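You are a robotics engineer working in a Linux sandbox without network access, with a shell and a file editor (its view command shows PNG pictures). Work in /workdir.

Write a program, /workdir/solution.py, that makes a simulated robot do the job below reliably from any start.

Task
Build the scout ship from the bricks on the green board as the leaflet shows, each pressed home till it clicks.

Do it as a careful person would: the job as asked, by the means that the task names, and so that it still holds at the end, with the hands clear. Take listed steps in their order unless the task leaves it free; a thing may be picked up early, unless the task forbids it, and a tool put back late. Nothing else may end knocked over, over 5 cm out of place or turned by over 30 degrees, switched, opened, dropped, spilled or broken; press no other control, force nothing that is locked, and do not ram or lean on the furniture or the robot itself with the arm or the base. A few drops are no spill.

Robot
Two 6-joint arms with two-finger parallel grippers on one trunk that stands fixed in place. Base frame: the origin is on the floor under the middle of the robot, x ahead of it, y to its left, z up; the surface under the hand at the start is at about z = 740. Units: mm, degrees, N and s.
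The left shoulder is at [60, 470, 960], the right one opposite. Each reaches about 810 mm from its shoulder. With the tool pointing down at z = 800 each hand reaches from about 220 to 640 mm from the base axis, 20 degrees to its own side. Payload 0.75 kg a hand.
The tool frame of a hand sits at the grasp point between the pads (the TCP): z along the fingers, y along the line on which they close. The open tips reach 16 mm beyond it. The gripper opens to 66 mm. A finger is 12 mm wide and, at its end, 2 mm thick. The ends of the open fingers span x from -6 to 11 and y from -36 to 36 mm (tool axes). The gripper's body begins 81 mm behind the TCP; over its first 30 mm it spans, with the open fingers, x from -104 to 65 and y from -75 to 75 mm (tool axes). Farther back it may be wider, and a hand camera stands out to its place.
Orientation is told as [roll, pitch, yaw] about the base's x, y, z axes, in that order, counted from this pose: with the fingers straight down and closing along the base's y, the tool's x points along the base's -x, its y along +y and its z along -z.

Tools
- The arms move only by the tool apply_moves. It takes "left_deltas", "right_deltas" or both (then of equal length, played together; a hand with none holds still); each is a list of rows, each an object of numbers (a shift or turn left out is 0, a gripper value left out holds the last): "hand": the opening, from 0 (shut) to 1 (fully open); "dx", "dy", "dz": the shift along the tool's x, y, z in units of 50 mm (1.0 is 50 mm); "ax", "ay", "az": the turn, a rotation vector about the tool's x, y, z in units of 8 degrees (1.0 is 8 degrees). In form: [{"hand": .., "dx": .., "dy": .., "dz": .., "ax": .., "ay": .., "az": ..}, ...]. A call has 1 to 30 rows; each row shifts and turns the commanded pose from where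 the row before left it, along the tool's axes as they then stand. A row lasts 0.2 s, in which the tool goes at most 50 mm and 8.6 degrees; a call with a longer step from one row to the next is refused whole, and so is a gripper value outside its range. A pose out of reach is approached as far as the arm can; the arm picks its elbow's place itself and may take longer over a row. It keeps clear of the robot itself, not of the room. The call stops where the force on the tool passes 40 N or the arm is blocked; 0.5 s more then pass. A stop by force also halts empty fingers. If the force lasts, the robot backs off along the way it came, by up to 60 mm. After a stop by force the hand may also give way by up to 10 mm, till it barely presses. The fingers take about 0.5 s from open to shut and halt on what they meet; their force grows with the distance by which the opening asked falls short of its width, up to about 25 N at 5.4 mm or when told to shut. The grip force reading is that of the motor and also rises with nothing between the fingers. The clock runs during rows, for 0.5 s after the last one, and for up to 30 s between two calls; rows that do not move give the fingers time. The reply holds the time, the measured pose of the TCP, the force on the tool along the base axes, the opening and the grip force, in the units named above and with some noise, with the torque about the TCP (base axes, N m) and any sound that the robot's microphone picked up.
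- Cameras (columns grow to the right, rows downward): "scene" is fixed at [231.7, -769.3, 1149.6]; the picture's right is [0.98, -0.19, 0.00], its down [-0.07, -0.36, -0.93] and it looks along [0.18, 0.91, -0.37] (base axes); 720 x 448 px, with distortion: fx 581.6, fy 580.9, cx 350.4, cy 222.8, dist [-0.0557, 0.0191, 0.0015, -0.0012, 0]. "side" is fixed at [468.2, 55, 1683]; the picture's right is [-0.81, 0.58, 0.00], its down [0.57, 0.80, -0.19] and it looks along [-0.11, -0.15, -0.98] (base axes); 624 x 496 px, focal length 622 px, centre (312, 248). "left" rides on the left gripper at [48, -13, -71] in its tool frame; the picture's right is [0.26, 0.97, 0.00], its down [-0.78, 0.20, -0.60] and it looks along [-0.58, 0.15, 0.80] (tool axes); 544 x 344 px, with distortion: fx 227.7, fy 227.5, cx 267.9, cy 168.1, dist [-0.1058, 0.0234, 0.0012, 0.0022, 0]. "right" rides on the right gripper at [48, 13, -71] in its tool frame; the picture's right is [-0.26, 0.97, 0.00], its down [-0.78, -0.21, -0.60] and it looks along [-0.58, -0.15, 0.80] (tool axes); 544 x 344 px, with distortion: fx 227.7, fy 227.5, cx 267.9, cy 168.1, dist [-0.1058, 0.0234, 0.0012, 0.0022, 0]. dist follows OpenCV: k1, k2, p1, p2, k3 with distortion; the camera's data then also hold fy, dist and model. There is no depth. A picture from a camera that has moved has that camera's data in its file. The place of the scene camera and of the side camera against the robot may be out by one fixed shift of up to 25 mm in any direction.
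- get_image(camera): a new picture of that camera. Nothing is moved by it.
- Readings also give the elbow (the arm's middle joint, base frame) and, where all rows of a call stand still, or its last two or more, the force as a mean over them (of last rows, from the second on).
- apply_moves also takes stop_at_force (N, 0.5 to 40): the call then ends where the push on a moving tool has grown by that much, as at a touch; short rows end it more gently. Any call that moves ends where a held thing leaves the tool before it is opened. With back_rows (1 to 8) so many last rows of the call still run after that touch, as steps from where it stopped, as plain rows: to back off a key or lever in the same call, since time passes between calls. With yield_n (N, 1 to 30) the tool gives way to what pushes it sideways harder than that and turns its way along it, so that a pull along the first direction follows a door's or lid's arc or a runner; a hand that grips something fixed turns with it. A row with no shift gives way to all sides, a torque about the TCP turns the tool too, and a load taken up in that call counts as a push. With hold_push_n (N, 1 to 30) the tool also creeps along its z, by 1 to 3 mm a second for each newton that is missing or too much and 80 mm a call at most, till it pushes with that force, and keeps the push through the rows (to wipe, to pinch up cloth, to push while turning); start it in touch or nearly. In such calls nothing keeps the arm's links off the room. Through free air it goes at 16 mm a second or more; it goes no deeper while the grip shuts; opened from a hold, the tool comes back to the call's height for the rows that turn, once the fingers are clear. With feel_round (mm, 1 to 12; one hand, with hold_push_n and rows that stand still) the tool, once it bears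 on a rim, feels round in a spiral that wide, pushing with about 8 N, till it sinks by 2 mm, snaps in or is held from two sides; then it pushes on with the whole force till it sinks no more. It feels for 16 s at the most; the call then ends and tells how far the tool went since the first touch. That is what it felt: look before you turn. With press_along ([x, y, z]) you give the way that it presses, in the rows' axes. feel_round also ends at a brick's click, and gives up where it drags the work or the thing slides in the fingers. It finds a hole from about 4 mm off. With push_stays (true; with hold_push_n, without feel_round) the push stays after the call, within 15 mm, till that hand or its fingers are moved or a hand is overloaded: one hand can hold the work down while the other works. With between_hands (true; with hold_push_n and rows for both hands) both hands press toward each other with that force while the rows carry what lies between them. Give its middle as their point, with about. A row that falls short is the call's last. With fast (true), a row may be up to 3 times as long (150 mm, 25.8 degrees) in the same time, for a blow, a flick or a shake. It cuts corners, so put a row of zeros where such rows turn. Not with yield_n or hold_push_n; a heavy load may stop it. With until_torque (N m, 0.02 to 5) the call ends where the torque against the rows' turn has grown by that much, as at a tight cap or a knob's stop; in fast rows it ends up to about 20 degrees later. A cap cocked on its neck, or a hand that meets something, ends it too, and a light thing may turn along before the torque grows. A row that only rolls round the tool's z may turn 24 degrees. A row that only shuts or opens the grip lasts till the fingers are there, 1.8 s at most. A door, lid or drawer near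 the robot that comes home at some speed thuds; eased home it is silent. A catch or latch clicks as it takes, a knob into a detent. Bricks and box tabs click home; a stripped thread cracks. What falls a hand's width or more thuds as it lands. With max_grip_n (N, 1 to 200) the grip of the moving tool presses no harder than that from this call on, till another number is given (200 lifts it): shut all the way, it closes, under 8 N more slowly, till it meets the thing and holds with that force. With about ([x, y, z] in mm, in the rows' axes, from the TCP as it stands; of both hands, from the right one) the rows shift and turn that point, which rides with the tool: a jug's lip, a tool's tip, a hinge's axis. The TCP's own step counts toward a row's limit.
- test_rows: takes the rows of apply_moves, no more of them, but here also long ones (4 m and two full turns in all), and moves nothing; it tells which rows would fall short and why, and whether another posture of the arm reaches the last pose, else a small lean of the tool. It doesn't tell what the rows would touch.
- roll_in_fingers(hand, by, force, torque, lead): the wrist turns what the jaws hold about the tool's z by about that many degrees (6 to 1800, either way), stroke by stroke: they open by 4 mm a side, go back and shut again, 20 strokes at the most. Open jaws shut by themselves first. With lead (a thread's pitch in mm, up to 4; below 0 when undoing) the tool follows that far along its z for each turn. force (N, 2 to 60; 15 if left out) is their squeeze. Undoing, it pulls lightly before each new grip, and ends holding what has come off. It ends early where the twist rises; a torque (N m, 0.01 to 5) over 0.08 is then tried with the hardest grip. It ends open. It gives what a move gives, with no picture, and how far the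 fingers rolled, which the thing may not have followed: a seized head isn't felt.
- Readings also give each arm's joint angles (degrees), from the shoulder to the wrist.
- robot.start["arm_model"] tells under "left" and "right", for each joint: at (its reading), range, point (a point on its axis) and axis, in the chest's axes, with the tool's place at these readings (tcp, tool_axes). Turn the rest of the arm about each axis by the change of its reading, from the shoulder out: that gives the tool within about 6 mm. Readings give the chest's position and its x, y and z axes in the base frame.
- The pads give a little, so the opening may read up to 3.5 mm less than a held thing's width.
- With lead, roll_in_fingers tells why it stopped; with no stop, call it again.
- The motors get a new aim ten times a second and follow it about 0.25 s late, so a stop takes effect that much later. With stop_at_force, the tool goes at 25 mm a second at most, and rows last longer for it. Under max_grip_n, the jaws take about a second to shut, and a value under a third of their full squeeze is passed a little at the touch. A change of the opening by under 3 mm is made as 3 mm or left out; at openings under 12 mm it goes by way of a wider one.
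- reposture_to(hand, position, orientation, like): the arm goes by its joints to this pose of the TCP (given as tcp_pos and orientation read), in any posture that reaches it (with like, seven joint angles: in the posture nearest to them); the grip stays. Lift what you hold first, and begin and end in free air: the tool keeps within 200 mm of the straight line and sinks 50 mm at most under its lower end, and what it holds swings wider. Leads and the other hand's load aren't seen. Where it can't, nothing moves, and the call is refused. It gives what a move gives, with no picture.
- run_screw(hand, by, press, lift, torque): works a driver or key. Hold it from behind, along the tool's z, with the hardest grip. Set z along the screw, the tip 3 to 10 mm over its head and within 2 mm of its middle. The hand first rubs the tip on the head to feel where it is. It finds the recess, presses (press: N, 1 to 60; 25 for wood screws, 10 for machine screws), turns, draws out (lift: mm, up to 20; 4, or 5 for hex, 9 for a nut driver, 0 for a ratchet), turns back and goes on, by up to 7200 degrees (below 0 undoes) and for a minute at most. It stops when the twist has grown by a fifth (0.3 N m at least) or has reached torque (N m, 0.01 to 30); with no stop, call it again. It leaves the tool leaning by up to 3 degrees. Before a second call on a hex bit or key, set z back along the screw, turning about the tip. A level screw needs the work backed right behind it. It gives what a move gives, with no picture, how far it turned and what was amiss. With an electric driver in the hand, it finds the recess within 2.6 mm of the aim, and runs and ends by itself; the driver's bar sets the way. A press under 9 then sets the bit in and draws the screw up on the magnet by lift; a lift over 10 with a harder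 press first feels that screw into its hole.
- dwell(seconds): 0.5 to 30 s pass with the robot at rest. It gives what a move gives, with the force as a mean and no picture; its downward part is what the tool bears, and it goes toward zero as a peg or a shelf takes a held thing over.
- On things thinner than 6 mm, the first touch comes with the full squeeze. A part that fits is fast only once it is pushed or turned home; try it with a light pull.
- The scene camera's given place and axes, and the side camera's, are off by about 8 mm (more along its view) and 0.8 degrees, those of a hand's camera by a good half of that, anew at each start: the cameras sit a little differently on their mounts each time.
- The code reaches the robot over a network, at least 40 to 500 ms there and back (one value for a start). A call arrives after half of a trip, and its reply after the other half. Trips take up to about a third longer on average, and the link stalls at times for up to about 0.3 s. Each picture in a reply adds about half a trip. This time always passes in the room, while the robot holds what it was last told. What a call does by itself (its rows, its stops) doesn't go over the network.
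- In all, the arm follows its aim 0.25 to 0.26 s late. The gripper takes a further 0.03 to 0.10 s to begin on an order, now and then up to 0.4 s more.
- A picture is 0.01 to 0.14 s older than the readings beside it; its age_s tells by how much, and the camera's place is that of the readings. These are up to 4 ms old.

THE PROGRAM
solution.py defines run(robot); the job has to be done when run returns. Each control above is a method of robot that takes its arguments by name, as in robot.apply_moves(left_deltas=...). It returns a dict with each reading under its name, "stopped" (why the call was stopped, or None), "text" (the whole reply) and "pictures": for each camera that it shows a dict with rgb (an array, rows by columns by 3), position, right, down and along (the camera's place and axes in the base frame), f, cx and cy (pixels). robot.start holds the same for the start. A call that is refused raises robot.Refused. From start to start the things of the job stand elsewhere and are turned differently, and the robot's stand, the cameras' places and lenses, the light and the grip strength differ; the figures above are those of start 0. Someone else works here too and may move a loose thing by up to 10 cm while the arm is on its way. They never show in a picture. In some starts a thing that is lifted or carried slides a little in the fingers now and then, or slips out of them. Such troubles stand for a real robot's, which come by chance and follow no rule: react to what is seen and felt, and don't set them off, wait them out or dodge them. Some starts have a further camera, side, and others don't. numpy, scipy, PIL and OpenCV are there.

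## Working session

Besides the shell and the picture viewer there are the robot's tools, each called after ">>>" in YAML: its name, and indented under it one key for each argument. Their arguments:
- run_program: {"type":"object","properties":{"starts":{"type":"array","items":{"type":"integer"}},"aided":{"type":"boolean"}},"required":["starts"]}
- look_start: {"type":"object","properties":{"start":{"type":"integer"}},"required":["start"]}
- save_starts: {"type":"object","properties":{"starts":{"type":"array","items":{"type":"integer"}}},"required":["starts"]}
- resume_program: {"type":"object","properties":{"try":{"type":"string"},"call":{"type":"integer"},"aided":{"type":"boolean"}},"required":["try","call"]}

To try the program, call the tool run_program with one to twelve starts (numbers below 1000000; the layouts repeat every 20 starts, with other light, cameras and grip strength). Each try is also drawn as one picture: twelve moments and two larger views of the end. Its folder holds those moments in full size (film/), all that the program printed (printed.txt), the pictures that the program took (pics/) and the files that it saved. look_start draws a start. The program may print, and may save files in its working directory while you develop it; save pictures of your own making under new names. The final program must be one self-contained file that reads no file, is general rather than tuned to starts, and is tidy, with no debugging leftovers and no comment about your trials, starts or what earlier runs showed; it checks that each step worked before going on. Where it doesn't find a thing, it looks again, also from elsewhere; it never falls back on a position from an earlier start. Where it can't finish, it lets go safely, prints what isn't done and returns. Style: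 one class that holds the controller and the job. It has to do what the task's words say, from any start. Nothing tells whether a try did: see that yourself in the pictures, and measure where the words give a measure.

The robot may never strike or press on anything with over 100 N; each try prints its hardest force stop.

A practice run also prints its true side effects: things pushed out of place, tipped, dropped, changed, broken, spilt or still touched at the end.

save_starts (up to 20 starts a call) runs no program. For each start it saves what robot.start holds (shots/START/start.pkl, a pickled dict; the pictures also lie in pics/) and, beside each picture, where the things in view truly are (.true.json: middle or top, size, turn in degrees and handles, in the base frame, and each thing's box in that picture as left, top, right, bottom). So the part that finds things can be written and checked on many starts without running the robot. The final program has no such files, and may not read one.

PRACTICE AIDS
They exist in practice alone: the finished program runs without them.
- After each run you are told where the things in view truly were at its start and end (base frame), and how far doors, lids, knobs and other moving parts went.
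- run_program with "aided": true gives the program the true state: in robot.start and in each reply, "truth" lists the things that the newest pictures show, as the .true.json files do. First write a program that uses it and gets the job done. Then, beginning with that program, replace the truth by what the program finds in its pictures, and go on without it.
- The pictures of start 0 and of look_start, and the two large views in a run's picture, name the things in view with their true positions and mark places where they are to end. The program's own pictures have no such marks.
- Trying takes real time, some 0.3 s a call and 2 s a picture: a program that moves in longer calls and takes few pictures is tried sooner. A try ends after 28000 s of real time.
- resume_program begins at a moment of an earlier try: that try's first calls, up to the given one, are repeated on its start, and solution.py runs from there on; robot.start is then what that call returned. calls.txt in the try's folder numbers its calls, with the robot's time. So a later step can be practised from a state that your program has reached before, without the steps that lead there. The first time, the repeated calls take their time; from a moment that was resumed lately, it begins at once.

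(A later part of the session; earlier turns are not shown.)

>>> run_program:
  starts: [130,131,132,133,134,135,136,137,138,139,140,141]

```text
start 130: the program ran to its end; ended at 559 s after 466 calls; force stops 0; side effects: none; picture: runs/053_start130/film.png
truly, at the start (base frame, mm): grey base plate middle [378.0, -1.0, 750.0], turned 142.0 degrees; white two-by-four brick middle [457.0, -156.0, 754.0], turned 41.0 degrees; yellow two-by-two brick middle [313.0, 130.0, 748.0], turned 7.0 degrees; orange two-by-two sloped brick middle [399.0, -118.0, 754.0], turned -39.0 degrees; blue two-by-two sloped brick middle [426.0, 176.0, 746.0], turned 66.0 degrees; blue two-by-two sloped brick middle [428.0, -74.0, 754.0], turned -114.0 degrees; white two-by-three brick middle [355.0, -166.0, 754.0], turned -88.0 degrees; black two-by-two sloped brick middle [336.0, -80.0, 754.0], turned 138.0 degrees; red two-by-two sloped brick middle [377.0, -77.0, 754.0], turned -146.0 degrees; purple two-by-two brick middle [356.0, 90.0, 754.0], turned -86.0 degrees; building board middle [430.0, -60.0, 744.0], turned -90.0 degrees; scout ship leaflet middle [664.0, -113.0, 873.0], turned -88.0 degrees
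truly, at the end (base frame, mm): grey base plate middle [363.0, 4.0, 750.0], turned 143.0 degrees; white two-by-four brick middle [350.0, 14.0, 757.0], turned -37.0 degrees; yellow two-by-two brick middle [369.0, -1.0, 757.0], turned -128.0 degrees; orange two-by-two sloped brick middle [382.0, -11.0, 757.0], turned -37.0 degrees; blue two-by-two sloped brick middle [341.0, 1.0, 757.0], turned -127.0 degrees; blue two-by-two sloped brick middle [360.0, 26.0, 757.0], turned 53.0 degrees; white two-by-three brick middle [347.0, 16.0, 766.0], turned 143.0 degrees; black two-by-two sloped brick middle [363.0, 4.0, 766.0], turned -38.0 degrees; red two-by-two sloped brick middle [344.0, 19.0, 776.0], turned -37.0 degrees; purple two-by-two brick middle [356.0, 91.0, 754.0], turned -86.0 degrees; building board middle [430.0, -59.0, 744.0], turned -90.0 degrees
The scout ship is built.

start 131: the program ran to its end; ended at 753 s after 616 calls; force stops 1, the hardest at 41 N; side effects: none; picture: runs/053_start131/film.png
truly, at the start (base frame, mm): grey base plate middle [387.0, 13.0, 750.0], turned 178.0 degrees; white two-by-four brick middle [327.0, -167.0, 754.0], turned 73.0 degrees; yellow two-by-two brick middle [379.0, 164.0, 746.0], turned -8.0 degrees; orange two-by-two sloped brick middle [440.0, -143.0, 754.0], turned 78.0 degrees; blue two-by-two sloped brick middle [531.0, 67.0, 754.0], turned -60.0 degrees; blue two-by-two sloped brick middle [480.0, -137.0, 754.0], turned -118.0 degrees; white two-by-three brick middle [317.0, -50.0, 751.0], turned -55.0 degrees; black two-by-two sloped brick middle [458.0, -173.0, 754.0], turned -8.0 degrees; red two-by-two sloped brick middle [483.0, -94.0, 754.0], turned -162.0 degrees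; purple two-by-two brick middle [356.0, 90.0, 754.0], turned -86.0 degrees; building board middle [430.0, -60.0, 744.0], turned -90.0 degrees
truly, at the end (base frame, mm): grey base plate middle [367.0, 17.0, 750.0], turned 178.0 degrees; white two-by-four brick middle [351.0, 18.0, 757.0], turned 178.0 degrees; yellow two-by-two brick middle [375.0, 17.0, 757.0], turned 178.0 degrees; orange two-by-two sloped brick middle [391.0, 17.0, 757.0], turned -2.0 degrees; blue two-by-two sloped brick middle [351.0, 2.0, 757.0], turned -92.0 degrees; blue two-by-two sloped brick middle [352.0, 34.0, 757.0], turned 88.0 degrees; white two-by-three brick middle [347.0, 18.0, 766.0], turned -2.0 degrees; black two-by-two sloped brick middle [367.0, 17.0, 766.0], turned -1.0 degrees; red two-by-two sloped brick middle [343.0, 18.0, 776.0], turned -2.0 degrees; purple two-by-two brick middle [356.0, 91.0, 754.0], turned -86.0 degrees; building board middle [430.0, -60.0, 744.0], turned -90.0 degrees
yellow brick: the yellow brick doesn't get over its seat
The scout ship is built.

start 132: the program ran to its end; ended at 753 s after 555 calls; force stops 0; side effects: none; picture: runs/053_start132/film.png
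truly, at the start (base frame, mm): grey base plate middle [393.0, 37.0, 750.0], turned -89.0 degrees; white two-by-four brick middle [454.0, -58.0, 754.0], turned -78.0 degrees; yellow two-by-two brick middle [363.0, 239.0, 751.0], turned -153.0 degrees; orange two-by-two sloped brick middle [411.0, 117.0, 754.0], turned 162.0 degrees; blue two-by-two sloped brick middle [444.0, 280.0, 746.0], turned -84.0 degrees; blue two-by-two sloped brick middle [377.0, 102.0, 754.0], turned -76.0 degrees; white two-by-three brick middle [310.0, 12.0, 746.0], turned 68.0 degrees; black two-by-two sloped brick middle [448.0, 149.0, 754.0], turned -171.0 degrees; red two-by-two sloped brick middle [457.0, 3.0, 754.0], turned 74.0 degrees; purple two-by-two brick middle [368.0, 187.0, 754.0], turned -86.0 degrees; building board middle [442.0, 37.0, 744.0], turned -90.0 degrees; scout ship leaflet middle [691.0, 1.0, 873.0], turned -92.0 degrees
truly, at the end (base frame, mm): grey base plate middle [380.0, 28.0, 750.0], turned -89.0 degrees; white two-by-four brick middle [381.0, 12.0, 757.0], turned -89.0 degrees; yellow two-by-two brick middle [380.0, 36.0, 757.0], turned -179.0 degrees; orange two-by-two sloped brick middle [380.0, 52.0, 757.0], turned 91.0 degrees; blue two-by-two sloped brick middle [397.0, 12.0, 757.0], turned 1.0 degrees; blue two-by-two sloped brick middle [365.0, 12.0, 757.0], turned -179.0 degrees; white two-by-three brick middle [381.0, 8.0, 766.0], turned -89.0 degrees; black two-by-two sloped brick middle [380.0, 28.0, 767.0], turned 91.0 degrees; red two-by-two sloped brick middle [381.0, 4.0, 776.0], turned 91.0 degrees; purple two-by-two brick middle [367.0, 187.0, 754.0], turned -86.0 degrees
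red brick: the fingers didn't close squarely on the red brick
The scout ship is built.

start 133: the program ran to its end; ended at 986 s after 647 calls; force stops 0; side effects: none; picture: runs/053_start133/film.png
truly, at the start (base frame, mm): grey base plate middle [381.0, -10.0, 750.0], turned -89.0 degrees; white two-by-four brick middle [316.0, 70.0, 751.0], turned -130.0 degrees; yellow two-by-two brick middle [392.0, 134.0, 754.0], turned -168.0 degrees; orange two-by-two sloped brick middle [448.0, -94.0, 754.0], turned 32.0 degrees; blue two-by-two sloped brick middle [434.0, 261.0, 746.0], turned 55.0 degrees; blue two-by-two sloped brick middle [363.0, 54.0, 754.0], turned 65.0 degrees; white two-by-three brick middle [311.0, -105.0, 746.0], turned -88.0 degrees; black two-by-two sloped brick middle [459.0, 95.0, 754.0], turned 95.0 degrees; red two-by-two sloped brick middle [406.0, 66.0, 754.0], turned -89.0 degrees; purple two-by-two brick middle [356.0, 140.0, 754.0], turned -86.0 degrees; building board middle [430.0, -10.0, 744.0], turned -90.0 degrees; scout ship leaflet middle [710.0, 34.0, 873.0], turned -99.0 degrees
truly, at the end (base frame, mm): grey base plate middle [379.0, -15.0, 750.0], turned -90.0 degrees; white two-by-four brick middle [379.0, -31.0, 757.0], turned 90.0 degrees; yellow two-by-two brick middle [379.0, -7.0, 757.0], turned 90.0 degrees; orange two-by-two sloped brick middle [379.0, 9.0, 757.0], turned 90.0 degrees; blue two-by-two sloped brick middle [395.0, -31.0, 757.0], turned 0.0 degrees; blue two-by-two sloped brick middle [363.0, -31.0, 757.0], turned 180.0 degrees; white two-by-three brick middle [379.0, -35.0, 766.0], turned 90.0 degrees; black two-by-two sloped brick middle [379.0, -15.0, 766.0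], turned 90.0 degrees; red two-by-two sloped brick middle [379.0, -39.0, 776.0], turned 90.0 degrees; purple two-by-two brick middle [356.0, 139.0, 754.0], turned -86.0 degrees
white brick: the left hand was stopped on its way
The scout ship is built.

start 134: the program ran to its end; ended at 706 s after 563 calls; force stops 0; side effects: none; picture: runs/053_start134/film.png
truly, at the start (base frame, mm): grey base plate middle [298.0, -170.0, 750.0], turned -134.0 degrees; white two-by-four brick middle [241.0, -265.0, 754.0], turned -136.0 degrees; yellow two-by-two brick middle [399.0, 3.0, 754.0], turned -55.0 degrees; orange two-by-two sloped brick middle [360.0, -190.0, 754.0], turned 86.0 degrees; blue two-by-two sloped brick middle [325.0, -11.0, 743.0], turned -158.0 degrees; blue two-by-two sloped brick middle [418.0, -197.0, 754.0], turned -51.0 degrees; white two-by-three brick middle [306.0, -69.0, 750.0], turned -3.0 degrees; black two-by-two sloped brick middle [427.0, -152.0, 754.0], turned 50.0 degrees; red two-by-two sloped brick middle [346.0, -235.0, 754.0], turned -133.0 degrees; scout ship leaflet middle [487.0, -395.0, 873.0], turned -137.0 degrees; purple two-by-two brick middle [386.0, -46.0, 754.0], turned -131.0 degrees; building board middle [332.0, -205.0, 744.0], turned -135.0 degrees
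truly, at the end (base frame, mm): grey base plate middle [297.0, -172.0, 750.0], turned -133.0 degrees; white two-by-four brick middle [286.0, -183.0, 757.0], turned 47.0 degrees; yellow two-by-two brick middle [303.0, -166.0, 757.0], turned -44.0 degrees; orange two-by-two sloped brick middle [314.0, -154.0, 757.0], turned 47.0 degrees; blue two-by-two sloped brick middle [298.0, -194.0, 757.0], turned -44.0 degrees; blue two-by-two sloped brick middle [275.0, -172.0, 757.0], turned 137.0 degrees; white two-by-three brick middle [284.0, -186.0, 766.0], turned 46.0 degrees; black two-by-two sloped brick middle [297.0, -172.0, 766.0], turned 47.0 degrees; red two-by-two sloped brick middle [281.0, -189.0, 776.0], turned 46.0 degrees; scout ship leaflet middle [487.0, -395.0, 873.0], turned -137.0 degrees; building board middle [332.0, -205.0, 744.0], turned -135.0 degrees; purple two-by-two brick middle [386.0, -46.0, 754.0], turned -131.0 degrees
white brick: the right hand was stopped on its way
The scout ship is built.

start 135: the program ran to its end; ended at 940 s after 744 calls; force stops 2, the hardest at 46 N; side effects: none; picture: runs/053_start135/film.png
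truly, at the start (base frame, mm): grey base plate middle [407.0, -71.0, 750.0], turned -38.0 degrees; white two-by-four brick middle [462.0, -176.0, 754.0], turned 31.0 degrees; yellow two-by-two brick middle [412.0, 188.0, 746.0], turned 35.0 degrees; orange two-by-two sloped brick middle [509.0, -59.0, 754.0], turned 88.0 degrees; blue two-by-two sloped brick middle [463.0, 90.0, 754.0], turned -83.0 degrees; blue two-by-two sloped brick middle [519.0, -107.0, 754.0], turned -101.0 degrees; white two-by-three brick middle [474.0, 32.0, 754.0], turned -151.0 degrees; black two-by-two sloped brick middle [422.0, 50.0, 754.0], turned 11.0 degrees; red two-by-two sloped brick middle [512.0, -143.0, 754.0], turned -92.0 degrees; purple two-by-two brick middle [406.0, 90.0, 754.0], turned -86.0 degrees; building board middle [480.0, -60.0, 744.0], turned -90.0 degrees
truly, at the end (base frame, mm): grey base plate middle [369.0, -9.0, 749.0], turned -37.0 degrees; white two-by-four brick middle [355.0, 1.0, 754.0], turned -37.0 degrees; yellow two-by-two brick middle [374.0, -14.0, 757.0], turned 143.0 degrees; orange two-by-two sloped brick middle [411.0, -217.0, 754.0], turned 20.0 degrees; blue two-by-two sloped brick middle [464.0, 91.0, 754.0], turned -83.0 degrees; blue two-by-two sloped brick middle [520.0, -106.0, 754.0], turned -101.0 degrees; white two-by-three brick middle [475.0, 33.0, 754.0], turned -151.0 degrees; black two-by-two sloped brick middle [423.0, 51.0, 754.0], turned 11.0 degrees; red two-by-two sloped brick middle [513.0, -142.0, 754.0], turned -93.0 degrees; purple two-by-two brick middle [408.0, 92.0, 754.0], turned -86.0 degrees; building board middle [481.0, -59.0, 744.0], turned -90.0 degrees; scout ship leaflet middle [752.0, -13.0,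 873.0], turned -96.0 degrees
orange brick: the orange brick can't be built in as it sits in the fingers
orange brick: the plate isn't where it was
orange brick: the plate isn't where it was
orange brick: the orange brick can't be built in as it sits in the fingers
orange brick: the plate isn't where it was
orange brick: the right hand was stopped on its way
orange brick: the plate isn't where it was
orange brick: the orange brick can't be built in as it sits in the fingers
orange brick: the plate isn't where it was
orange brick: the plate isn't where it was
orange brick: the right hand was stopped on its way
orange brick: the orange brick slipped out of the fingers
orange brick: the orange brick slipped out of the fingers
orange brick: the orange brick slipped out of the fingers
orange brick: the orange brick slipped out of the fingers
the orange brick could not be built in
the orange brick slipped out of the fingers
the orange brick slipped out of the fingers
the orange brick slipped out of the fingers
the orange brick slipped out of the fingers
Not done: these bricks are not built in: orange, blue, blue, white, black, red.

start 136: the program ran to its end; ended at 989 s after 780 calls; force stops 0; side effects: none; picture: runs/053_start136/film.png
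truly, at the start (base frame, mm): grey base plate middle [331.0, 90.0, 750.0], turned -89.0 degrees; white two-by-four brick middle [394.0, -17.0, 754.0], turned -44.0 degrees; yellow two-by-two brick middle [427.0, 342.0, 746.0], turned 150.0 degrees; orange two-by-two sloped brick middle [388.0, 93.0, 754.0], turned 7.0 degrees; blue two-by-two sloped brick middle [324.0, 283.0, 754.0], turned -159.0 degrees; blue two-by-two sloped brick middle [434.0, 73.0, 754.0], turned 35.0 degrees; white two-by-three brick middle [257.0, -31.0, 748.0], turned -79.0 degrees; black two-by-two sloped brick middle [309.0, 182.0, 754.0], turned 174.0 degrees; red two-by-two sloped brick middle [376.0, 27.0, 754.0], turned -4.0 degrees; building board middle [380.0, 90.0, 744.0], turned -90.0 degrees; purple two-by-two brick middle [306.0, 241.0, 754.0], turned -86.0 degrees; scout ship leaflet middle [652.0, 141.0, 873.0], turned -80.0 degrees
truly, at the end (base frame, mm): grey base plate middle [316.0, 69.0, 750.0], turned -97.0 degrees; white two-by-four brick middle [314.0, 53.0, 757.0], turned -97.0 degrees; yellow two-by-two brick middle [317.0, 77.0, 757.0], turned 173.0 degrees; orange two-by-two sloped brick middle [319.0, 93.0, 757.0], turned 83.0 degrees; blue two-by-two sloped brick middle [330.0, 52.0, 757.0], turned -7.0 degrees; blue two-by-two sloped brick middle [298.0, 55.0, 757.0], turned 173.0 degrees; white two-by-three brick middle [313.0, 49.0, 766.0], turned -97.0 degrees; black two-by-two sloped brick middle [316.0, 69.0, 766.0], turned 83.0 degrees; red two-by-two sloped brick middle [313.0, 45.0, 776.0], turned 83.0 degrees; purple two-by-two brick middle [306.0, 236.0, 754.0], turned -86.0 degrees; building board middle [381.0, 86.0, 744.0], turned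 -90.0 degrees
The scout ship is built.

start 137: the program ran to its end; ended at 1137 s after 766 calls; force stops 2, the hardest at 45 N; side effects: none; picture: runs/053_start137/film.png
truly, at the start (base frame, mm): grey base plate middle [381.0, -10.0, 750.0], turned -89.0 degrees; white two-by-four brick middle [317.0, -95.0, 751.0], turned 57.0 degrees; yellow two-by-two brick middle [438.0, 227.0, 746.0], turned -130.0 degrees; orange two-by-two sloped brick middle [426.0, -81.0, 754.0], turned 67.0 degrees; blue two-by-two sloped brick middle [334.0, 195.0, 750.0], turned 99.0 degrees; blue two-by-two sloped brick middle [485.0, 76.0, 754.0], turned 19.0 degrees; white two-by-three brick middle [417.0, 81.0, 754.0], turned -104.0 degrees; black two-by-two sloped brick middle [304.0, 54.0, 748.0], turned -23.0 degrees; red two-by-two sloped brick middle [459.0, 33.0, 754.0], turned -78.0 degrees; building board middle [430.0, -10.0, 744.0], turned -90.0 degrees; purple two-by-two brick middle [356.0, 141.0, 754.0], turned -86.0 degrees; scout ship leaflet middle [680.0, -113.0, 873.0], turned -96.0 degrees
truly, at the end (base frame, mm): grey base plate middle [374.0, -19.0, 750.0], turned -88.0 degrees; white two-by-four brick middle [375.0, -35.0, 757.0], turned 92.0 degrees; yellow two-by-two brick middle [374.0, -11.0, 757.0], turned -88.0 degrees; orange two-by-two sloped brick middle [374.0, 5.0, 757.0], turned 92.0 degrees; blue two-by-two sloped brick middle [391.0, -34.0, 757.0], turned 2.0 degrees; blue two-by-two sloped brick middle [359.0, -35.0, 757.0], turned -178.0 degrees; white two-by-three brick middle [375.0, -39.0, 766.0], turned -88.0 degrees; black two-by-two sloped brick middle [374.0, -19.0, 767.0], turned 92.0 degrees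; red two-by-two sloped brick middle [375.0, -43.0, 776.0], turned 92.0 degrees; purple two-by-two brick middle [356.0, 140.0, 754.0], turned -86.0 degrees
The scout ship is built.

start 138: the program ran to its end; ended at 645 s after 461 calls; force stops 0; side effects: none; picture: runs/053_start138/film.png
truly, at the start (base frame, mm): grey base plate middle [341.0, -37.0, 750.0], turned -14.0 degrees; white two-by-four brick middle [358.0, -217.0, 754.0], turned -91.0 degrees; yellow two-by-two brick middle [302.0, 144.0, 746.0], turned 110.0 degrees; orange two-by-two sloped brick middle [442.0, -155.0, 754.0], turned -28.0 degrees; blue two-by-two sloped brick middle [427.0, 139.0, 746.0], turned 12.0 degrees; blue two-by-two sloped brick middle [330.0, -127.0, 754.0], turned 52.0 degrees; white two-by-three brick middle [302.0, -182.0, 754.0], turned -25.0 degrees; black two-by-two sloped brick middle [409.0, -5.0, 754.0], turned 95.0 degrees; red two-by-two sloped brick middle [394.0, -189.0, 754.0], turned 24.0 degrees; building board middle [380.0, -110.0, 744.0], turned -90.0 degrees; purple two-by-two brick middle [306.0, 40.0, 754.0], turned -86.0 degrees; scout ship leaflet middle [657.0, -133.0, 873.0], turned -103.0 degrees
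truly, at the end (base frame, mm): grey base plate middle [334.0, -39.0, 750.0], turned -12.0 degrees; white two-by-four brick middle [318.0, -36.0, 757.0], turned 168.0 degrees; yellow two-by-two brick middle [341.0, -41.0, 757.0], turned -102.0 degrees; orange two-by-two sloped brick middle [357.0, -44.0, 757.0], turned -12.0 degrees; blue two-by-two sloped brick middle [315.0, -52.0, 757.0], turned -102.0 degrees; blue two-by-two sloped brick middle [321.0, -20.0, 757.0], turned 78.0 degrees; white two-by-three brick middle [314.0, -35.0, 766.0], turned -12.0 degrees; black two-by-two sloped brick middle [334.0, -39.0, 766.0], turned -12.0 degrees; red two-by-two sloped brick middle [310.0, -34.0, 776.0], turned -12.0 degrees; building board middle [380.0, -110.0, 744.0], turned -90.0 degrees; purple two-by-two brick middle [306.0, 40.0, 754.0], turned -86.0 degrees
The scout ship is built.

start 139: the program ran to its end; ended at 1500 s after 915 calls; force stops 1, the hardest at 41 N; side effects: none; picture: runs/053_start139/film.png
truly, at the start (base frame, mm): grey base plate middle [381.0, -10.0, 750.0], turned -89.0 degrees; white two-by-four brick middle [345.0, -106.0, 754.0], turned 160.0 degrees; yellow two-by-two brick middle [369.0, 200.0, 746.0], turned -105.0 degrees; orange two-by-two sloped brick middle [461.0, 59.0, 754.0], turned 55.0 degrees; blue two-by-two sloped brick middle [395.0, 241.0, 746.0], turned -51.0 degrees; blue two-by-two sloped brick middle [418.0, 62.0, 754.0], turned -114.0 degrees; white two-by-three brick middle [311.0, 7.0, 749.0], turned -129.0 degrees; black two-by-two sloped brick middle [439.0, -124.0, 754.0], turned -89.0 degrees; red two-by-two sloped brick middle [466.0, -23.0, 754.0], turned -178.0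 degrees; building board middle [430.0, -10.0, 744.0], turned -90.0 degrees; purple two-by-two brick middle [356.0, 140.0, 754.0], turned -86.0 degrees; scout ship leaflet middle [702.0, -69.0, 873.0], turned -98.0 degrees
truly, at the end (base frame, mm): grey base plate middle [386.0, -22.0, 750.0], turned -102.0 degrees; white two-by-four brick middle [382.0, -38.0, 757.0], turned -102.0 degrees; yellow two-by-two brick middle [387.0, -14.0, 757.0], turned -102.0 degrees; orange two-by-two sloped brick middle [391.0, 1.0, 757.0], turned 78.0 degrees; blue two-by-two sloped brick middle [367.0, -35.0, 757.0], turned 168.0 degrees; blue two-by-two sloped brick middle [398.0, -41.0, 757.0], turned -12.0 degrees; white two-by-three brick middle [381.0, -42.0, 766.0], turned 78.0 degrees; black two-by-two sloped brick middle [386.0, -22.0, 766.0], turned 78.0 degrees; red two-by-two sloped brick middle [381.0, -46.0, 776.0], turned 78.0 degrees; purple two-by-two brick middle [356.0, 140.0, 754.0], turned -86.0 degrees
blue brick: the blue brick can't be built in as it sits in the fingers
black brick: the black brick doesn't get over its seat
black brick: it has come off its seat
black brick: the right hand was stopped on its way
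black brick: it isn't where it was
black brick: the fingers didn't close squarely on the black brick
black brick: it can't be gripped where it lies
The scout ship is built.

start 140: the program ran to its end; ended at 668 s after 450 calls; force stops 0; side effects: none; picture: runs/053_start140/film.png
truly, at the start (base frame, mm): grey base plate middle [361.0, -111.0, 750.0], turned 82.0 degrees; white two-by-four brick middle [393.0, -221.0, 754.0], turned 28.0 degrees; yellow two-by-two brick middle [310.0, 10.0, 748.0], turned 104.0 degrees; orange two-by-two sloped brick middle [352.0, -30.0, 754.0], turned -169.0 degrees; blue two-by-two sloped brick middle [415.0, 157.0, 746.0], turned 103.0 degrees; blue two-by-two sloped brick middle [389.0, -29.0, 754.0], turned 103.0 degrees; white two-by-three brick middle [400.0, 8.0, 754.0], turned -159.0 degrees; black two-by-two sloped brick middle [445.0, -225.0, 754.0], turned 122.0 degrees; red two-by-two sloped brick middle [467.0, -61.0, 754.0], turned 83.0 degrees; purple two-by-two brick middle [356.0, 41.0, 754.0], turned -86.0 degrees; building board middle [430.0, -110.0, 744.0], turned -90.0 degrees
truly, at the end (base frame, mm): grey base plate middle [357.0, -114.0, 750.0], turned 80.0 degrees; white two-by-four brick middle [355.0, -130.0, 757.0], turned 80.0 degrees; yellow two-by-two brick middle [359.0, -106.0, 757.0], turned -100.0 degrees; orange two-by-two sloped brick middle [361.0, -91.0, 757.0], turned 80.0 degrees; blue two-by-two sloped brick middle [370.0, -133.0, 757.0], turned -10.0 degrees; blue two-by-two sloped brick middle [339.0, -127.0, 757.0], turned 170.0 degrees; white two-by-three brick middle [354.0, -134.0, 766.0], turned 80.0 degrees; black two-by-two sloped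 brick middle [357.0, -114.0, 766.0], turned 80.0 degrees; red two-by-two sloped brick middle [353.0, -138.0, 776.0], turned 80.0 degrees; building board middle [429.0, -110.0, 744.0], turned -90.0 degrees; purple two-by-two brick middle [355.0, 40.0, 754.0], turned -86.0 degrees
The scout ship is built.

start 141: the program ran to its end; ended at 764 s after 601 calls; force stops 1, the hardest at 46 N; side effects: none; picture: runs/053_start141/film.png
truly, at the start (base frame, mm): grey base plate middle [331.0, -110.0, 750.0], turned -89.0 degrees; white two-by-four brick middle [256.0, -66.0, 748.0], turned -87.0 degrees; yellow two-by-two brick middle [277.0, 87.0, 753.0], turned -19.0 degrees; orange two-by-two sloped brick middle [436.0, -183.0, 754.0], turned 158.0 degrees; blue two-by-two sloped brick middle [349.0, 140.0, 746.0], turned 96.0 degrees; blue two-by-two sloped brick middle [428.0, -78.0, 754.0], turned -95.0 degrees; white two-by-three brick middle [360.0, -6.0, 754.0], turned 146.0 degrees; black two-by-two sloped brick middle [335.0, -217.0, 754.0], turned 72.0 degrees; red two-by-two sloped brick middle [375.0, -181.0, 754.0], turned 141.0 degrees; purple two-by-two brick middle [306.0, 41.0, 754.0], turned -86.0 degrees; building board middle [380.0, -110.0, 744.0], turned -90.0 degrees; scout ship leaflet middle [656.0, -58.0, 873.0], turned -79.0 degrees
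truly, at the end (base frame, mm): grey base plate middle [333.0, -113.0, 750.0], turned -88.0 degrees; white two-by-four brick middle [333.0, -129.0, 757.0], turned -88.0 degrees; yellow two-by-two brick middle [333.0, -105.0, 757.0], turned -88.0 degrees; orange two-by-two sloped brick middle [332.0, -89.0, 757.0], turned 92.0 degrees; blue two-by-two sloped brick middle [349.0, -129.0, 757.0], turned 2.0 degrees; blue two-by-two sloped brick middle [317.0, -130.0, 757.0], turned -178.0 degrees; white two-by-three brick middle [334.0, -133.0, 766.0], turned -88.0 degrees; black two-by-two sloped brick middle [333.0, -113.0, 766.0], turned 92.0 degrees; red two-by-two sloped brick middle [334.0, -137.0, 776.0], turned 92.0 degrees; building board middle [381.0, -110.0, 744.0], turned -90.0 degrees; purple two-by-two brick middle [307.0, 40.0, 754.0], turned -86.0 degrees
The scout ship is built.
```

View /workdir/runs/053_start135/film.png

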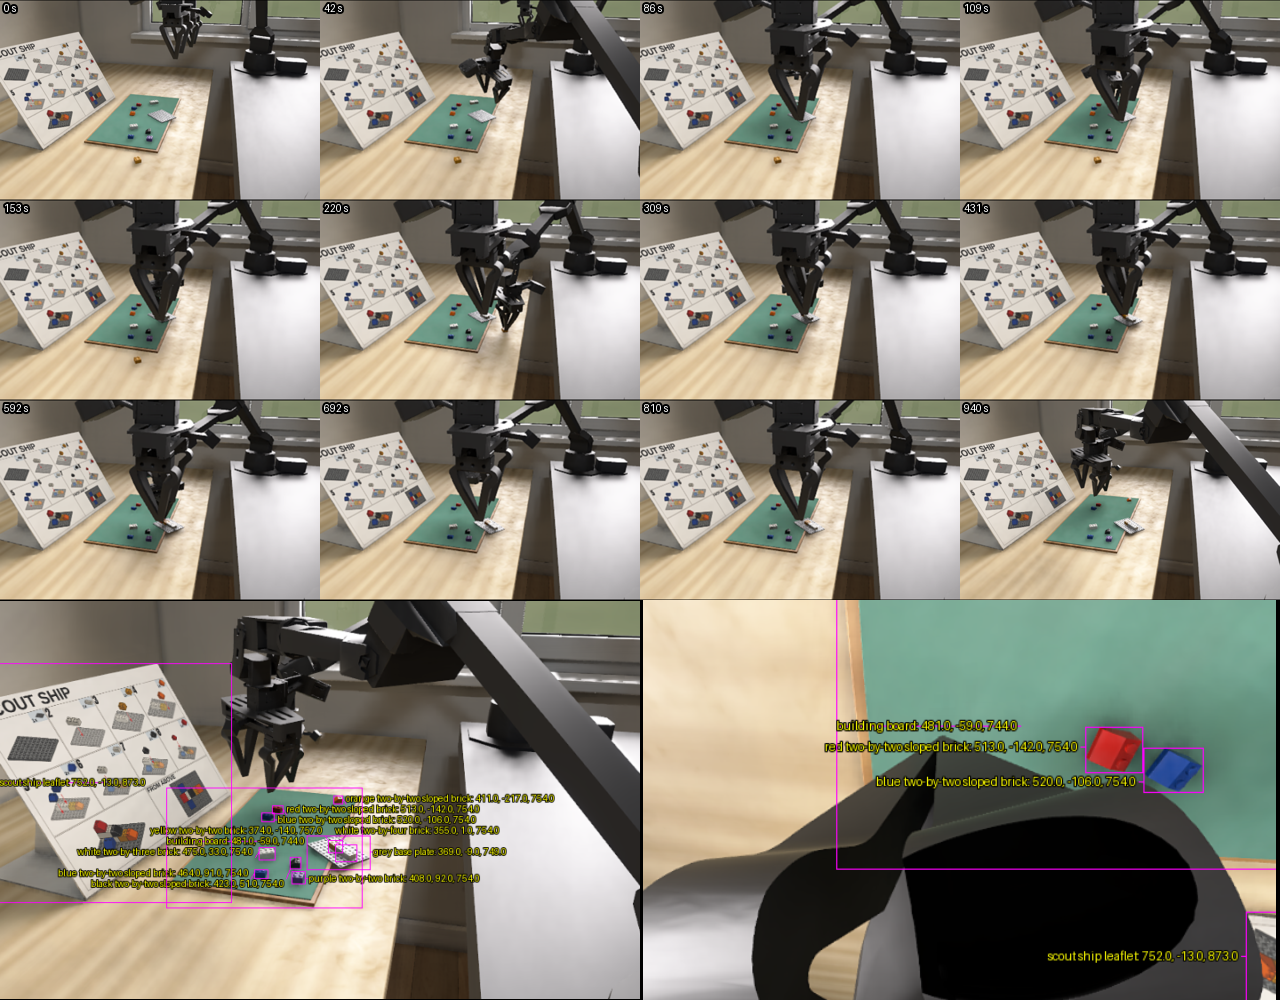

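```bash
cd /workdir && wc -l runs/053_start135/o.txt && cut -c1-170 runs/053_start135/o.txt | head -150
```

```text
774 runs/053_start135/o.txt
    t=5 ['taken']
    t=10 ['taken']
  view 0 t=10 l {'b': (155, 162)} [486.15 -56.56 -88.87   0.     0.     0.  ] 0
  view 1 t=10 r {'b': (166, 173)} [481.77 -57.39 -89.43   0.     0.     0.  ] 0
LOCATE_PLATE t=10
  view 2 t=13 r {'b': (163, 170)} [480.53 -58.22 -90.01   0.     0.     0.  ] 0
  view 3 t=18 r {'b': (115, 123)} [480.75 -58.21 -89.97   0.     0.     0.  ] 0
  view 4 t=20 r {'b': (42, 50), 'p': (134, 136)} [481.24 -57.87 -89.91 408.52 -68.93 -38.39] 5
      seen None
  view 5 t=21 r {'b': (45, 53), 'p': (134, 136)} [481.37 -57.61 -89.94 408.54 -68.77 -38.31] 5
  view 6 t=26 r {'b': (121, 128), 'p': (134, 136)} [481.71 -57.76 -89.73 408.76 -69.38 -38.09] 7
  view 7 t=30 r {'b': (87, 95), 'p': (130, 131)} [481.87 -57.44 -89.78 408.75 -69.12 -38.15] 7
  view 8 t=38 l {'b': (106, 113), 'p': (134, 136)} [482.48 -58.42 -89.92 409.47 -69.7  -38.4 ] 9
  view 9 t=42 l {'b': (105, 112), 'p': (134, 136)} [482.91 -58.86 -90.08 409.77 -69.93 -38.44] 9
  view 10 t=49 l {'b': (51, 60), 'p': (131, 133)} [483.14 -59.08 -90.1  410.   -70.34 -38.48] 9
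  view 11 t=51 l {'b': (86, 96), 'p': (94, 98)} [483.36 -59.22 -90.14 410.09 -70.36 -38.53] 9
  view 12 t=60 r {'b': (128, 135), 'p': (135, 136)} [483.49 -59.14 -90.13 410.25 -70.26 -38.5 ] 9
  view 13 t=62 r {'b': (150, 150), 'p': (52, 52)} [484.14 -59.52 -89.96 410.96 -70.74 -38.29] 9
  SNAP add 34
===== white [-16.   0.   0.] t=62
  view 14 t=68 l {'b': (106, 108), 'p': (32, 32)} [483.45 -59.02 -89.85 410.26 -70.29 -38.04] 9
  view 15 t=72 l {'b': (86, 119), 'p': (133, 136)} [483.6  -59.01 -89.92 410.69 -70.19 -38.05] 9
  fit white [477.3   32.53 752.94] (168, True, 0, -151, '2x3', 255)
  view 16 t=82 r {'b': (81, 86), 'p': (24, 24)} [483.25 -59.09 -89.96 410.21 -70.39 -38.18] 9
  view 17 t=86 r {'b': (56, 56), 'p': (4, 4)} [483.42 -59.03 -89.94 410.42 -70.2  -38.12] 9
  fit white [ 465.69 -175.28  752.95] (144, True, 0, -150, '2x4', 144)
TAKE t=86 white right cost 0 open 30 tooltilt 0 q [36. 45. 79. -2. 57.  5.] want [ -5.35   0.   -20.6    0.     0.     0.  ]
  view 18 t=93 r {'b': (40, 40), 'p': (31, 31)} [483.25 -59.15 -89.96 410.22 -70.32 -38.2 ] 9
    close goal z 752.81
    fingers 0 15.5 z 751.17
    fingers 30 29.5 z 751.27
    fingers 0 15.5 z 751.48
    fingers 30 29.5 z 751.58
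    fingers 0 15.5 z 754.37
    fingers 0 14.8 z 754.47
  view 19 t=116 r {'b': (33, 33), 'p': (41, 41)} [483.21 -59.19 -89.97 410.23 -70.54 -38.23] 8
  grip 19 25 [-0.25 -0.38  0.61] 14.8
  lifted True
  held [ -5.59   0.   -21.77   0.     1.03  -0.  ] 14.8
  SNAP build_in 68
HOVER t=116
  view 20 t=119 r {'b': (37, 42), 'p': (84, 85)} [483.24 -59.16 -89.97 410.26 -70.2  -38.29] 8
      seen [ 0.92 -1.22 30.55 -0.27  0.04  0.15]
  grip 20 26 [-0.29 -0.37  0.03] 14.8
      t=121 [ 1.91  1.13 15.09  0.12 -0.14 -0.08] [0.2, 1.4, 0.4] 14.8
  view 21 t=121 r {'b': (33, 40), 'p': (79, 79)} [483.23 -59.19 -89.98 410.4  -70.26 -38.46] 8
      seen [ 1.6   1.   15.36  0.16 -0.12  0.12]
  grip 21 28 [-0.3  -0.29  0.29] 14.8
      t=123 [0.32 1.87 7.35 0.36 0.04 0.  ] [-1.0, 0.1, 1.5] 14.8
      t=124 [ 0.35 -0.41  4.71 -0.04  0.02  0.09] [0.3, 0.6, 0.3] 14.8
LAND t=124
      t=125 [-0.79  1.03  1.51  0.45 -0.07 -0.12] [0.0, -1.9, 7.8] 14.8
  landed [-0.88  1.03  1.7 ] inhand [-0.22 -0.48] [0.0, -1.9, 7.8]
      t=126 [-0.79  1.13  1.5   0.55 -0.07 -0.12] [0.0, 1.8, 9.6] 14.8
      t=126 [-0.79  1.13  1.5   0.55 -0.07 -0.02] [0.8, 2.1, 8.9] 14.8
      t=127 [-0.86  1.2   1.6   0.55 -0.07 -0.02] [-0.8, 0.4, 5.8] 14.8
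      t=128 [-0.83  1.13  1.62  0.55  0.03 -0.02] [0.3, 2.0, 5.9] 14.8
      t=129 [-0.82  1.17  1.62  0.65  0.03 -0.02] [1.2, 3.2, 10.1] 14.8
      t=130 [-0.76  1.11  1.62  0.65  0.04 -0.22] [1.7, 4.3, 8.5] 14.8
      t=131 [ 0.12  0.03  1.41  0.35  0.03 -0.12] [-0.1, 4.1, 6.2] 14.8
  slid t=131 [0 0] [0.12 0.03 1.41] [-0.1, 4.1, 6.2]
      t=132 [ 0.34  0.08  1.31  0.35  0.03 -0.12] [-1.5, -1.3, 13.8] 14.8
      t=133 [ 0.52  0.06  1.19  0.36 -0.07 -0.12] [-0.7, -1.5, 19.4] 14.8
      t=134 [ 0.59  0.04  0.29  0.45 -0.07 -0.22] [0.7, 0.8, 21.4] 14.8
      t=136 [ 0.38  0.05 -0.51  0.55 -0.07 -0.33] [2.0, 1.3, 22.4] 14.8
      t=137 [ 0.51 -0.05 -1.32  0.35 -0.08 -0.23] [0.8, -0.2, 24.9] 14.8
      t=138 [ 0.62 -0.38 -2.52  0.55 -0.07 -0.33] [3.1, 2.1, 28.7] 14.8
      t=139 [-0.09 -0.35 -2.62  0.45 -0.08 -0.23] [2.1, 2.0, 3.3] 14.8
  pushed t=139 3.92 [-0.09 -0.35 -2.62  0.45 -0.08 -0.23] clicks 0
LET_GO t=139
    fingers 25 24.8 z 754.26
      t=142 [ 0.22 -1.36 16.53] [1.1, 1.6, -1.5] 24.8
PRESS t=142
  view 22 t=142 r {'b': (43, 50), 'p': (88, 88)} [483.25 -59.19 -89.98 410.22 -70.04 -38.37] 9
      seen [ 0.47 -1.39 16.72]
  showing 22 0.9
  spot [0. 0.]
    fingers 6 5.5 z 780.12
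      t=145 [-0.6  -2.34  5.01] [-1.3, -2.3, 1.0] 5.5
      t=145 [-0.62  0.79  2.92] [-2.2, -2.4, 0.1] 5.5
      t=146 [-1.57  1.1   2.98] [2.2, 1.8, -1.7] 5.5
      t=147 [-0.15  0.89  4.91] [2.3, 2.9, -2.6] 5.5
      t=148 [1.09 1.5  2.27] [0.0, -0.3, 1.5] 5.5
      t=150 [1.36 0.95 0.88] [-1.5, -0.9, 14.8] 5.5
      t=151 [1.5  0.86 0.88] [0.5, 1.0, 18.0] 5.5
      t=152 [1.55 0.93 0.8 ] [-0.4, -2.1, 22.0] 5.5
      t=153 [1.69 0.92 0.8 ] [-0.2, 0.4, 28.1] 5.5
      t=155 [ 1.59  0.59 -0.11] [2.9, 3.7, 28.9] 5.5
    t=156 ['heard: click']
      t=156 [ 1.59  0.62 -0.2 ] [1.4, 2.2, 32.2] 5.5
      t=157 [ 1.14  0.54 -0.11] [-1.3, -2.3, 1.9] 5.5
  pushed t=157 2.48 [ 1.14  0.54 -0.11] clicks 1
  view 23 t=158 r {'b': (19, 25), 'p': (77, 77)} [483.21 -59.21 -89.98 409.38 -70.57 -38.25] 8
      seen [ 1.32  2.15 24.27]
  showing 23 0.99
  SNAP add 107
===== yellow [8. 0. 0.] t=158
  view 24 t=165 l {'b': (113, 113), 'p': (0, 0)} [483.17 -59.21 -89.97 409.35 -70.57 -38.24] 8
  view 25 t=168 l {'b': (95, 95)} [483.14 -59.32 -89.96 409.33 -70.63 -38.24] 9
  fit yellow [414.25 188.59 744.72] (64, True, 0, 36, '2x2', 999)
TAKE t=168 yellow left cost 19 open 30 tooltilt 0 q [-38.  38.  94.  -0.  48. -75.] want [ -4.55   0.   -19.3    0.    -0.02   0.  ]
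  view 26 t=176 l {'b': (15, 15), 'p': (0, 0)} [483.15 -59.31 -89.96 409.33 -70.62 -38.24] 9
    close goal z 743.07
    fingers 0 15.5 z 742.06
    fingers 0 15.0 z 742.17
  view 27 t=185 l {'b': (17, 17), 'p': (0, 0)} [483.16 -59.31 -89.97 409.34 -70.62 -38.24] 8
  grip 27 30 [-0.37  0.16 -0.01] 15.0
  lifted True
  held [ -5.2   -0.   -18.46  -0.     0.02   0.  ] 15.0
  SNAP set_down 123
SET_DOWN t=185
  view 28 t=188 l {'b': (38, 45), 'p': (44, 45)} [482.7  -59.14 -89.92 409.11 -71.19 -38.15] 8
  grip 28 28 [-1.38  5.68 -0.36] 14.8
LET_GO t=192
    fingers 25 24.8 z 747.83
  view 29 t=201 r {'b': (88, 94), 'p': (66, 70)} [483.48 -59.   -89.8  410.39 -71.29 -37.93] 10
  view 30 t=205 r {'b': (32, 32), 'p': (9, 9)} [483.57 -58.91 -89.83 410.15 -71.09 -37.92] 9
  fit yellow [320.57   0.75 744.71] (142, True, 0, 30, '2x2', 999)
TAKE t=205 yellow right cost 0 open 30 tooltilt 0 q [  62.   51.   68.   -1.   62. -149.] want [ -5.35   0.   -20.6    0.     0.     0.  ]
  view 31 t=209 r {'b': (0, 7), 'p': (24, 29)} [483.65 -58.85 -89.83 410.41 -71.05 -37.86] 9
    close goal z 744.34
    fingers 0 15.5 z 746.8
    fingers 30 29.5 z 746.84
    fingers 0 15.5 z 744.24
    fingers 0 14.8 z 745.15
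  view 32 t=230 r {'b': (4, 10), 'p': (31, 31)} [483.58 -58.87 -89.84 410.44 -70.95 -37.91] 8
  grip 32 32 [-0.46  0.96  0.02] 14.8
  lifted True
  held [ -5.5    0.   -21.46   0.    -0.07  -0.  ] 14.8
  SNAP build_in 157
HOVER t=230
  view 33 t=238 r {'b': (42, 48), 'p': (58, 58)} [483.55 -58.91 -89.83 410.03 -71.11 -38.05] 8
      seen [ 4.09  0.89 30.95  0.06 -0.12 -0.25]
  grip 33 29 [-0.42  0.94  0.27] 14.8
      t=240 [ 1.9   0.09 14.2  -0.03 -0.01  0.3 ] [-0.4, 1.3, 0.0] 14.8
  view 34 t=240 r {'b': (39, 45), 'p': (61, 62)} [483.53 -58.98 -89.83 409.96 -70.91 -38.1 ] 8
      seen [ 1.98 -0.07 14.38 -0.12  0.01  0.35]
  grip 34 30 [-0.28  0.47  0.11] 14.8
      t=242 [ 2.49  0.1   4.82 -0.12 -0.17  0.13] [0.0, 0.5, 0.6] 14.8
LAND t=242
      t=243 [ 3.21  1.1   1.39  0.27  0.24 -0.28] [-0.7, -0.4, 11.6] 14.8
  landed [3.07 1.1  1.7 ] inhand [-0.15  0.17] [-0.7, -0.4, 11.6]
      t=244 [ 2.97  1.18  1.59  0.36  0.14 -0.58] [2.5, 1.5, 6.9] 14.8
      t=245 [ 3.06  1.1   1.57  0.36  0.04 -0.68] [3.5, 1.0, 6.7] 14.8
      t=246 [ 2.93  1.08  1.68  0.66  0.04 -0.49] [1.1, -1.3, 3.7] 14.8
      t=247 [-1.92  0.23  1.76  0.36  0.04 -0.09] [0.1, -1.8, 0.6] 14.8
      t=248 [-3.45  0.01  1.35  0.26  0.04  0.01] [0.2, 1.2, 2.1] 14.8
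      t=248 [-3.45  0.01  1.35  0.26  0.04  0.01] [-1.0, -0.1, 1.1] 14.8
      t=249 [ 2.46  0.24  1.8   0.45  0.24 -0.78] [-0.2, 1.2, 1.7] 14.8
      t=250 [ 2.52  0.15  1.8   0.46  0.24 -0.68] [1.3, -0.3, 2.0] 14.8
```

```bash
cd /workdir && cut -c1-150 runs/053_start135/o.txt | sed -n 150,330p | grep -v "^      t=" 
```

```text
  slid t=256 [-0.6  0. ] [-1.48  0.83  1.6 ] [-0.4, 2.3, 4.7]
  pushed t=267 3.0 [-1.21 -0.88 -1.51  0.25  0.34 -0.49] clicks 1
LET_GO t=267
    fingers 25 24.8 z 755.64
PRESS t=269
  view 35 t=269 r {'b': (45, 50), 'p': (69, 69)} [483.47 -59.02 -89.83 406.49 -69.2  -37.85] 9
      seen [ 3.84 -0.19 18.19]
  showing 35 0.98
  spot [ 2.4 -1.6]
  view 36 t=269 r {'b': (45, 50), 'p': (70, 70)} [483.41 -59.05 -89.83 406.39 -69.23 -37.86] 9
      seen [ 3.92 -0.03 18.34]
  showing 36 0.96
  spot [ 2.4 -1.2]
    close goal z 757.5
    fingers 0 15.5 z 757.74
    fingers 0 14.8 z 757.84
  view 37 t=282 r {'b': (39, 44), 'p': (58, 58)} [483.45 -59.08 -89.83 406.56 -69.27 -37.86] 8
  grip 37 29 [-0.92  0.62  0.17] 14.8
  lifted True
  SNAP build_in 204
HOVER t=282
  view 38 t=284 r {'b': (40, 46), 'p': (60, 60)} [483.41 -59.11 -89.83 406.68 -69.32 -37.78] 8
      seen [ 3.14 -1.61 29.91  0.15 -0.14 -0.31]
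  grip 38 30 [-0.89  0.58  0.25] 14.8
  view 39 t=286 r {'b': (36, 41), 'p': (64, 64)} [483.37 -59.19 -89.83 406.65 -69.6  -37.77] 8
      seen [ 2.01  0.23 14.16  0.01  0.13  0.24]
  grip 39 30 [-0.79  0.23  0.12] 14.8
LAND t=287
  landed [2.03 0.48 1.7 ] inhand [-0.53 -0.31] [0.4, -1.7, 5.5]
  slid t=298 [-0.8  0.7] [-10.99   0.04   1.58] [0.0, -2.5, 8.0]
  view 40 t=298 r {'b': (29, 34), 'p': (60, 60)} [483.37 -59.23 -89.84 397.05 -64.01 -38.15] 8
      seen [-0.07  1.52  1.75 -0.2  -0.07  1.09]
  slid t=312 [-0.8  0.7] [-0.69  1.71  1.17] [-1.1, -1.0, 2.8]
    t=314 ['heard: click']
  pushed t=315 1.0 [-0.88  1.02  0.17  0.17  0.04 -0.12] clicks 2
LET_GO t=315
    fingers 25 24.8 z 754.87
  view 41 t=317 r {'b': (39, 45), 'p': (73, 73)} [483.34 -59.26 -89.84 396.74 -62.81 -37.95] 8
      seen [-1.6  -1.08 16.11]
  showing 41 0.96
  SNAP add 243
===== orange [24.  0.  0.] t=317
  view 42 t=321 r {'b': (49, 49), 'p': (5, 5)} [483.38 -59.24 -89.84 396.67 -62.82 -37.94] 8
  view 43 t=325 r {'b': (79, 83), 'p': (52, 52)} [483.37 -59.26 -89.84 396.73 -62.9  -37.95] 9
  fit orange [512.52 -57.8  752.91] (113, True, 0, 88, 'slope', 999)
  fit blue [ 522.26 -105.74  752.89] (105, True, 0, -101, 'slope', 999)
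TAKE t=325 orange right cost 38 open 30 tooltilt 8 q [ 41.  67.  34.   5.  74. -50.] want [ -6.07   0.   -21.08   0.     8.     0.  ]
  view 44 t=330 r {'b': (39, 52), 'p': (40, 40)} [483.39 -59.12 -89.86 396.73 -62.83 -38.  ] 9
    close goal z 753.47
    fingers 0 0.0 z 761.07
    fingers 30 30.0 z 756.05
    fingers 0 15.8 z 748.47
    fingers 0 15.0 z 748.07
  view 45 t=353 r {'p': (48, 50)} [483.43 -59.13 -89.83 396.81 -63.54 -38.06] 8
  grip 45 25 [-0.37 -0.13  0.78] 15.0
  lifted True
  held [ -1.63  -0.   -16.39  -0.     8.12  -0.  ] 15.0
  SNAP build_in 271
HOVER t=353
PRINT orange brick: the orange brick can't be built in as it sits in the fingers
RECOVER t=353
  SNAP set_down 273
SET_DOWN t=355
  view 46 t=356 r {'b': (55, 55), 'p': (23, 23)} [483.05 -59.31 -89.89 396.77 -63.15 -38.08] 8
  grip 46 26 [-0.2  -0.69  0.65] 15.0
LET_GO t=360
    fingers 25 25.0 z 749.3
  view 47 t=364 r {'b': (112, 113), 'p': (62, 64)} [483.07 -59.21 -89.89 396.88 -63.36 -38.05] 8
  view 48 t=368 r {'b': (34, 43), 'p': (105, 106)} [483.19 -59.16 -89.89 397.05 -63.49 -38.02] 9
  fit orange [ 446.2  -131.88  753.09] (122, True, 0, 82, 'slope', 999)
TAKE t=368 orange right cost 0 open 30 tooltilt 0 q [ 42.  47.  74.  -1.  60. -41.] want [ -5.35   0.   -20.6    0.     0.     0.  ]
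  view 49 t=373 r {'b': (62, 62), 'p': (18, 18)} [483.18 -59.14 -89.89 397.   -63.53 -38.01] 9
    close goal z 752.91
    fingers 0 15.5 z 752.86
    fingers 0 14.8 z 753.18
  view 50 t=382 r {'b': (51, 52), 'p': (23, 23)} [483.21 -59.12 -89.89 396.85 -63.56 -38.09] 8
  grip 50 33 [ 0.25 -0.63 -0.38] 14.8
  lifted True
  held [ -5.13   0.   -19.92   0.    -0.23   0.  ] 14.8
  SNAP build_in 295
HOVER t=382
  view 51 t=386 r {'b': (41, 46), 'p': (61, 61)} [483.24 -59.15 -89.88 396.66 -63.53 -37.93] 8
      seen [ 2.82 -2.39 29.41 -0.57  0.39 -0.08]
  grip 51 35 [ 0.19 -0.19 -1.12] 14.8
  view 52 t=388 r {'b': (38, 43), 'p': (52, 52)} [483.14 -59.2  -89.89 396.49 -63.21 -38.15] 8
      seen [ 1.87  0.3  13.82 -0.07 -0.17  0.07]
  grip 52 35 [ 0.12 -0.13 -1.43] 14.8
LAND t=392
  landed [2.34 0.75 1.7 ] inhand [0.01 0.09] [-2.0, -2.6, 12.4]
  slid t=398 [-0.6  0. ] [-12.3    2.43   1.59] [0.8, 1.7, 0.3]
  view 53 t=398 r {'b': (32, 37), 'p': (55, 55)} [483.13 -59.22 -89.89 387.56 -54.08 -36.72] 8
      seen [ 0.3   0.12  1.77  0.49 -0.05 -0.29]
  slid t=412 [-0.6  0. ] [0.04 1.34 2.14] [-0.6, -0.9, 0.1]
```

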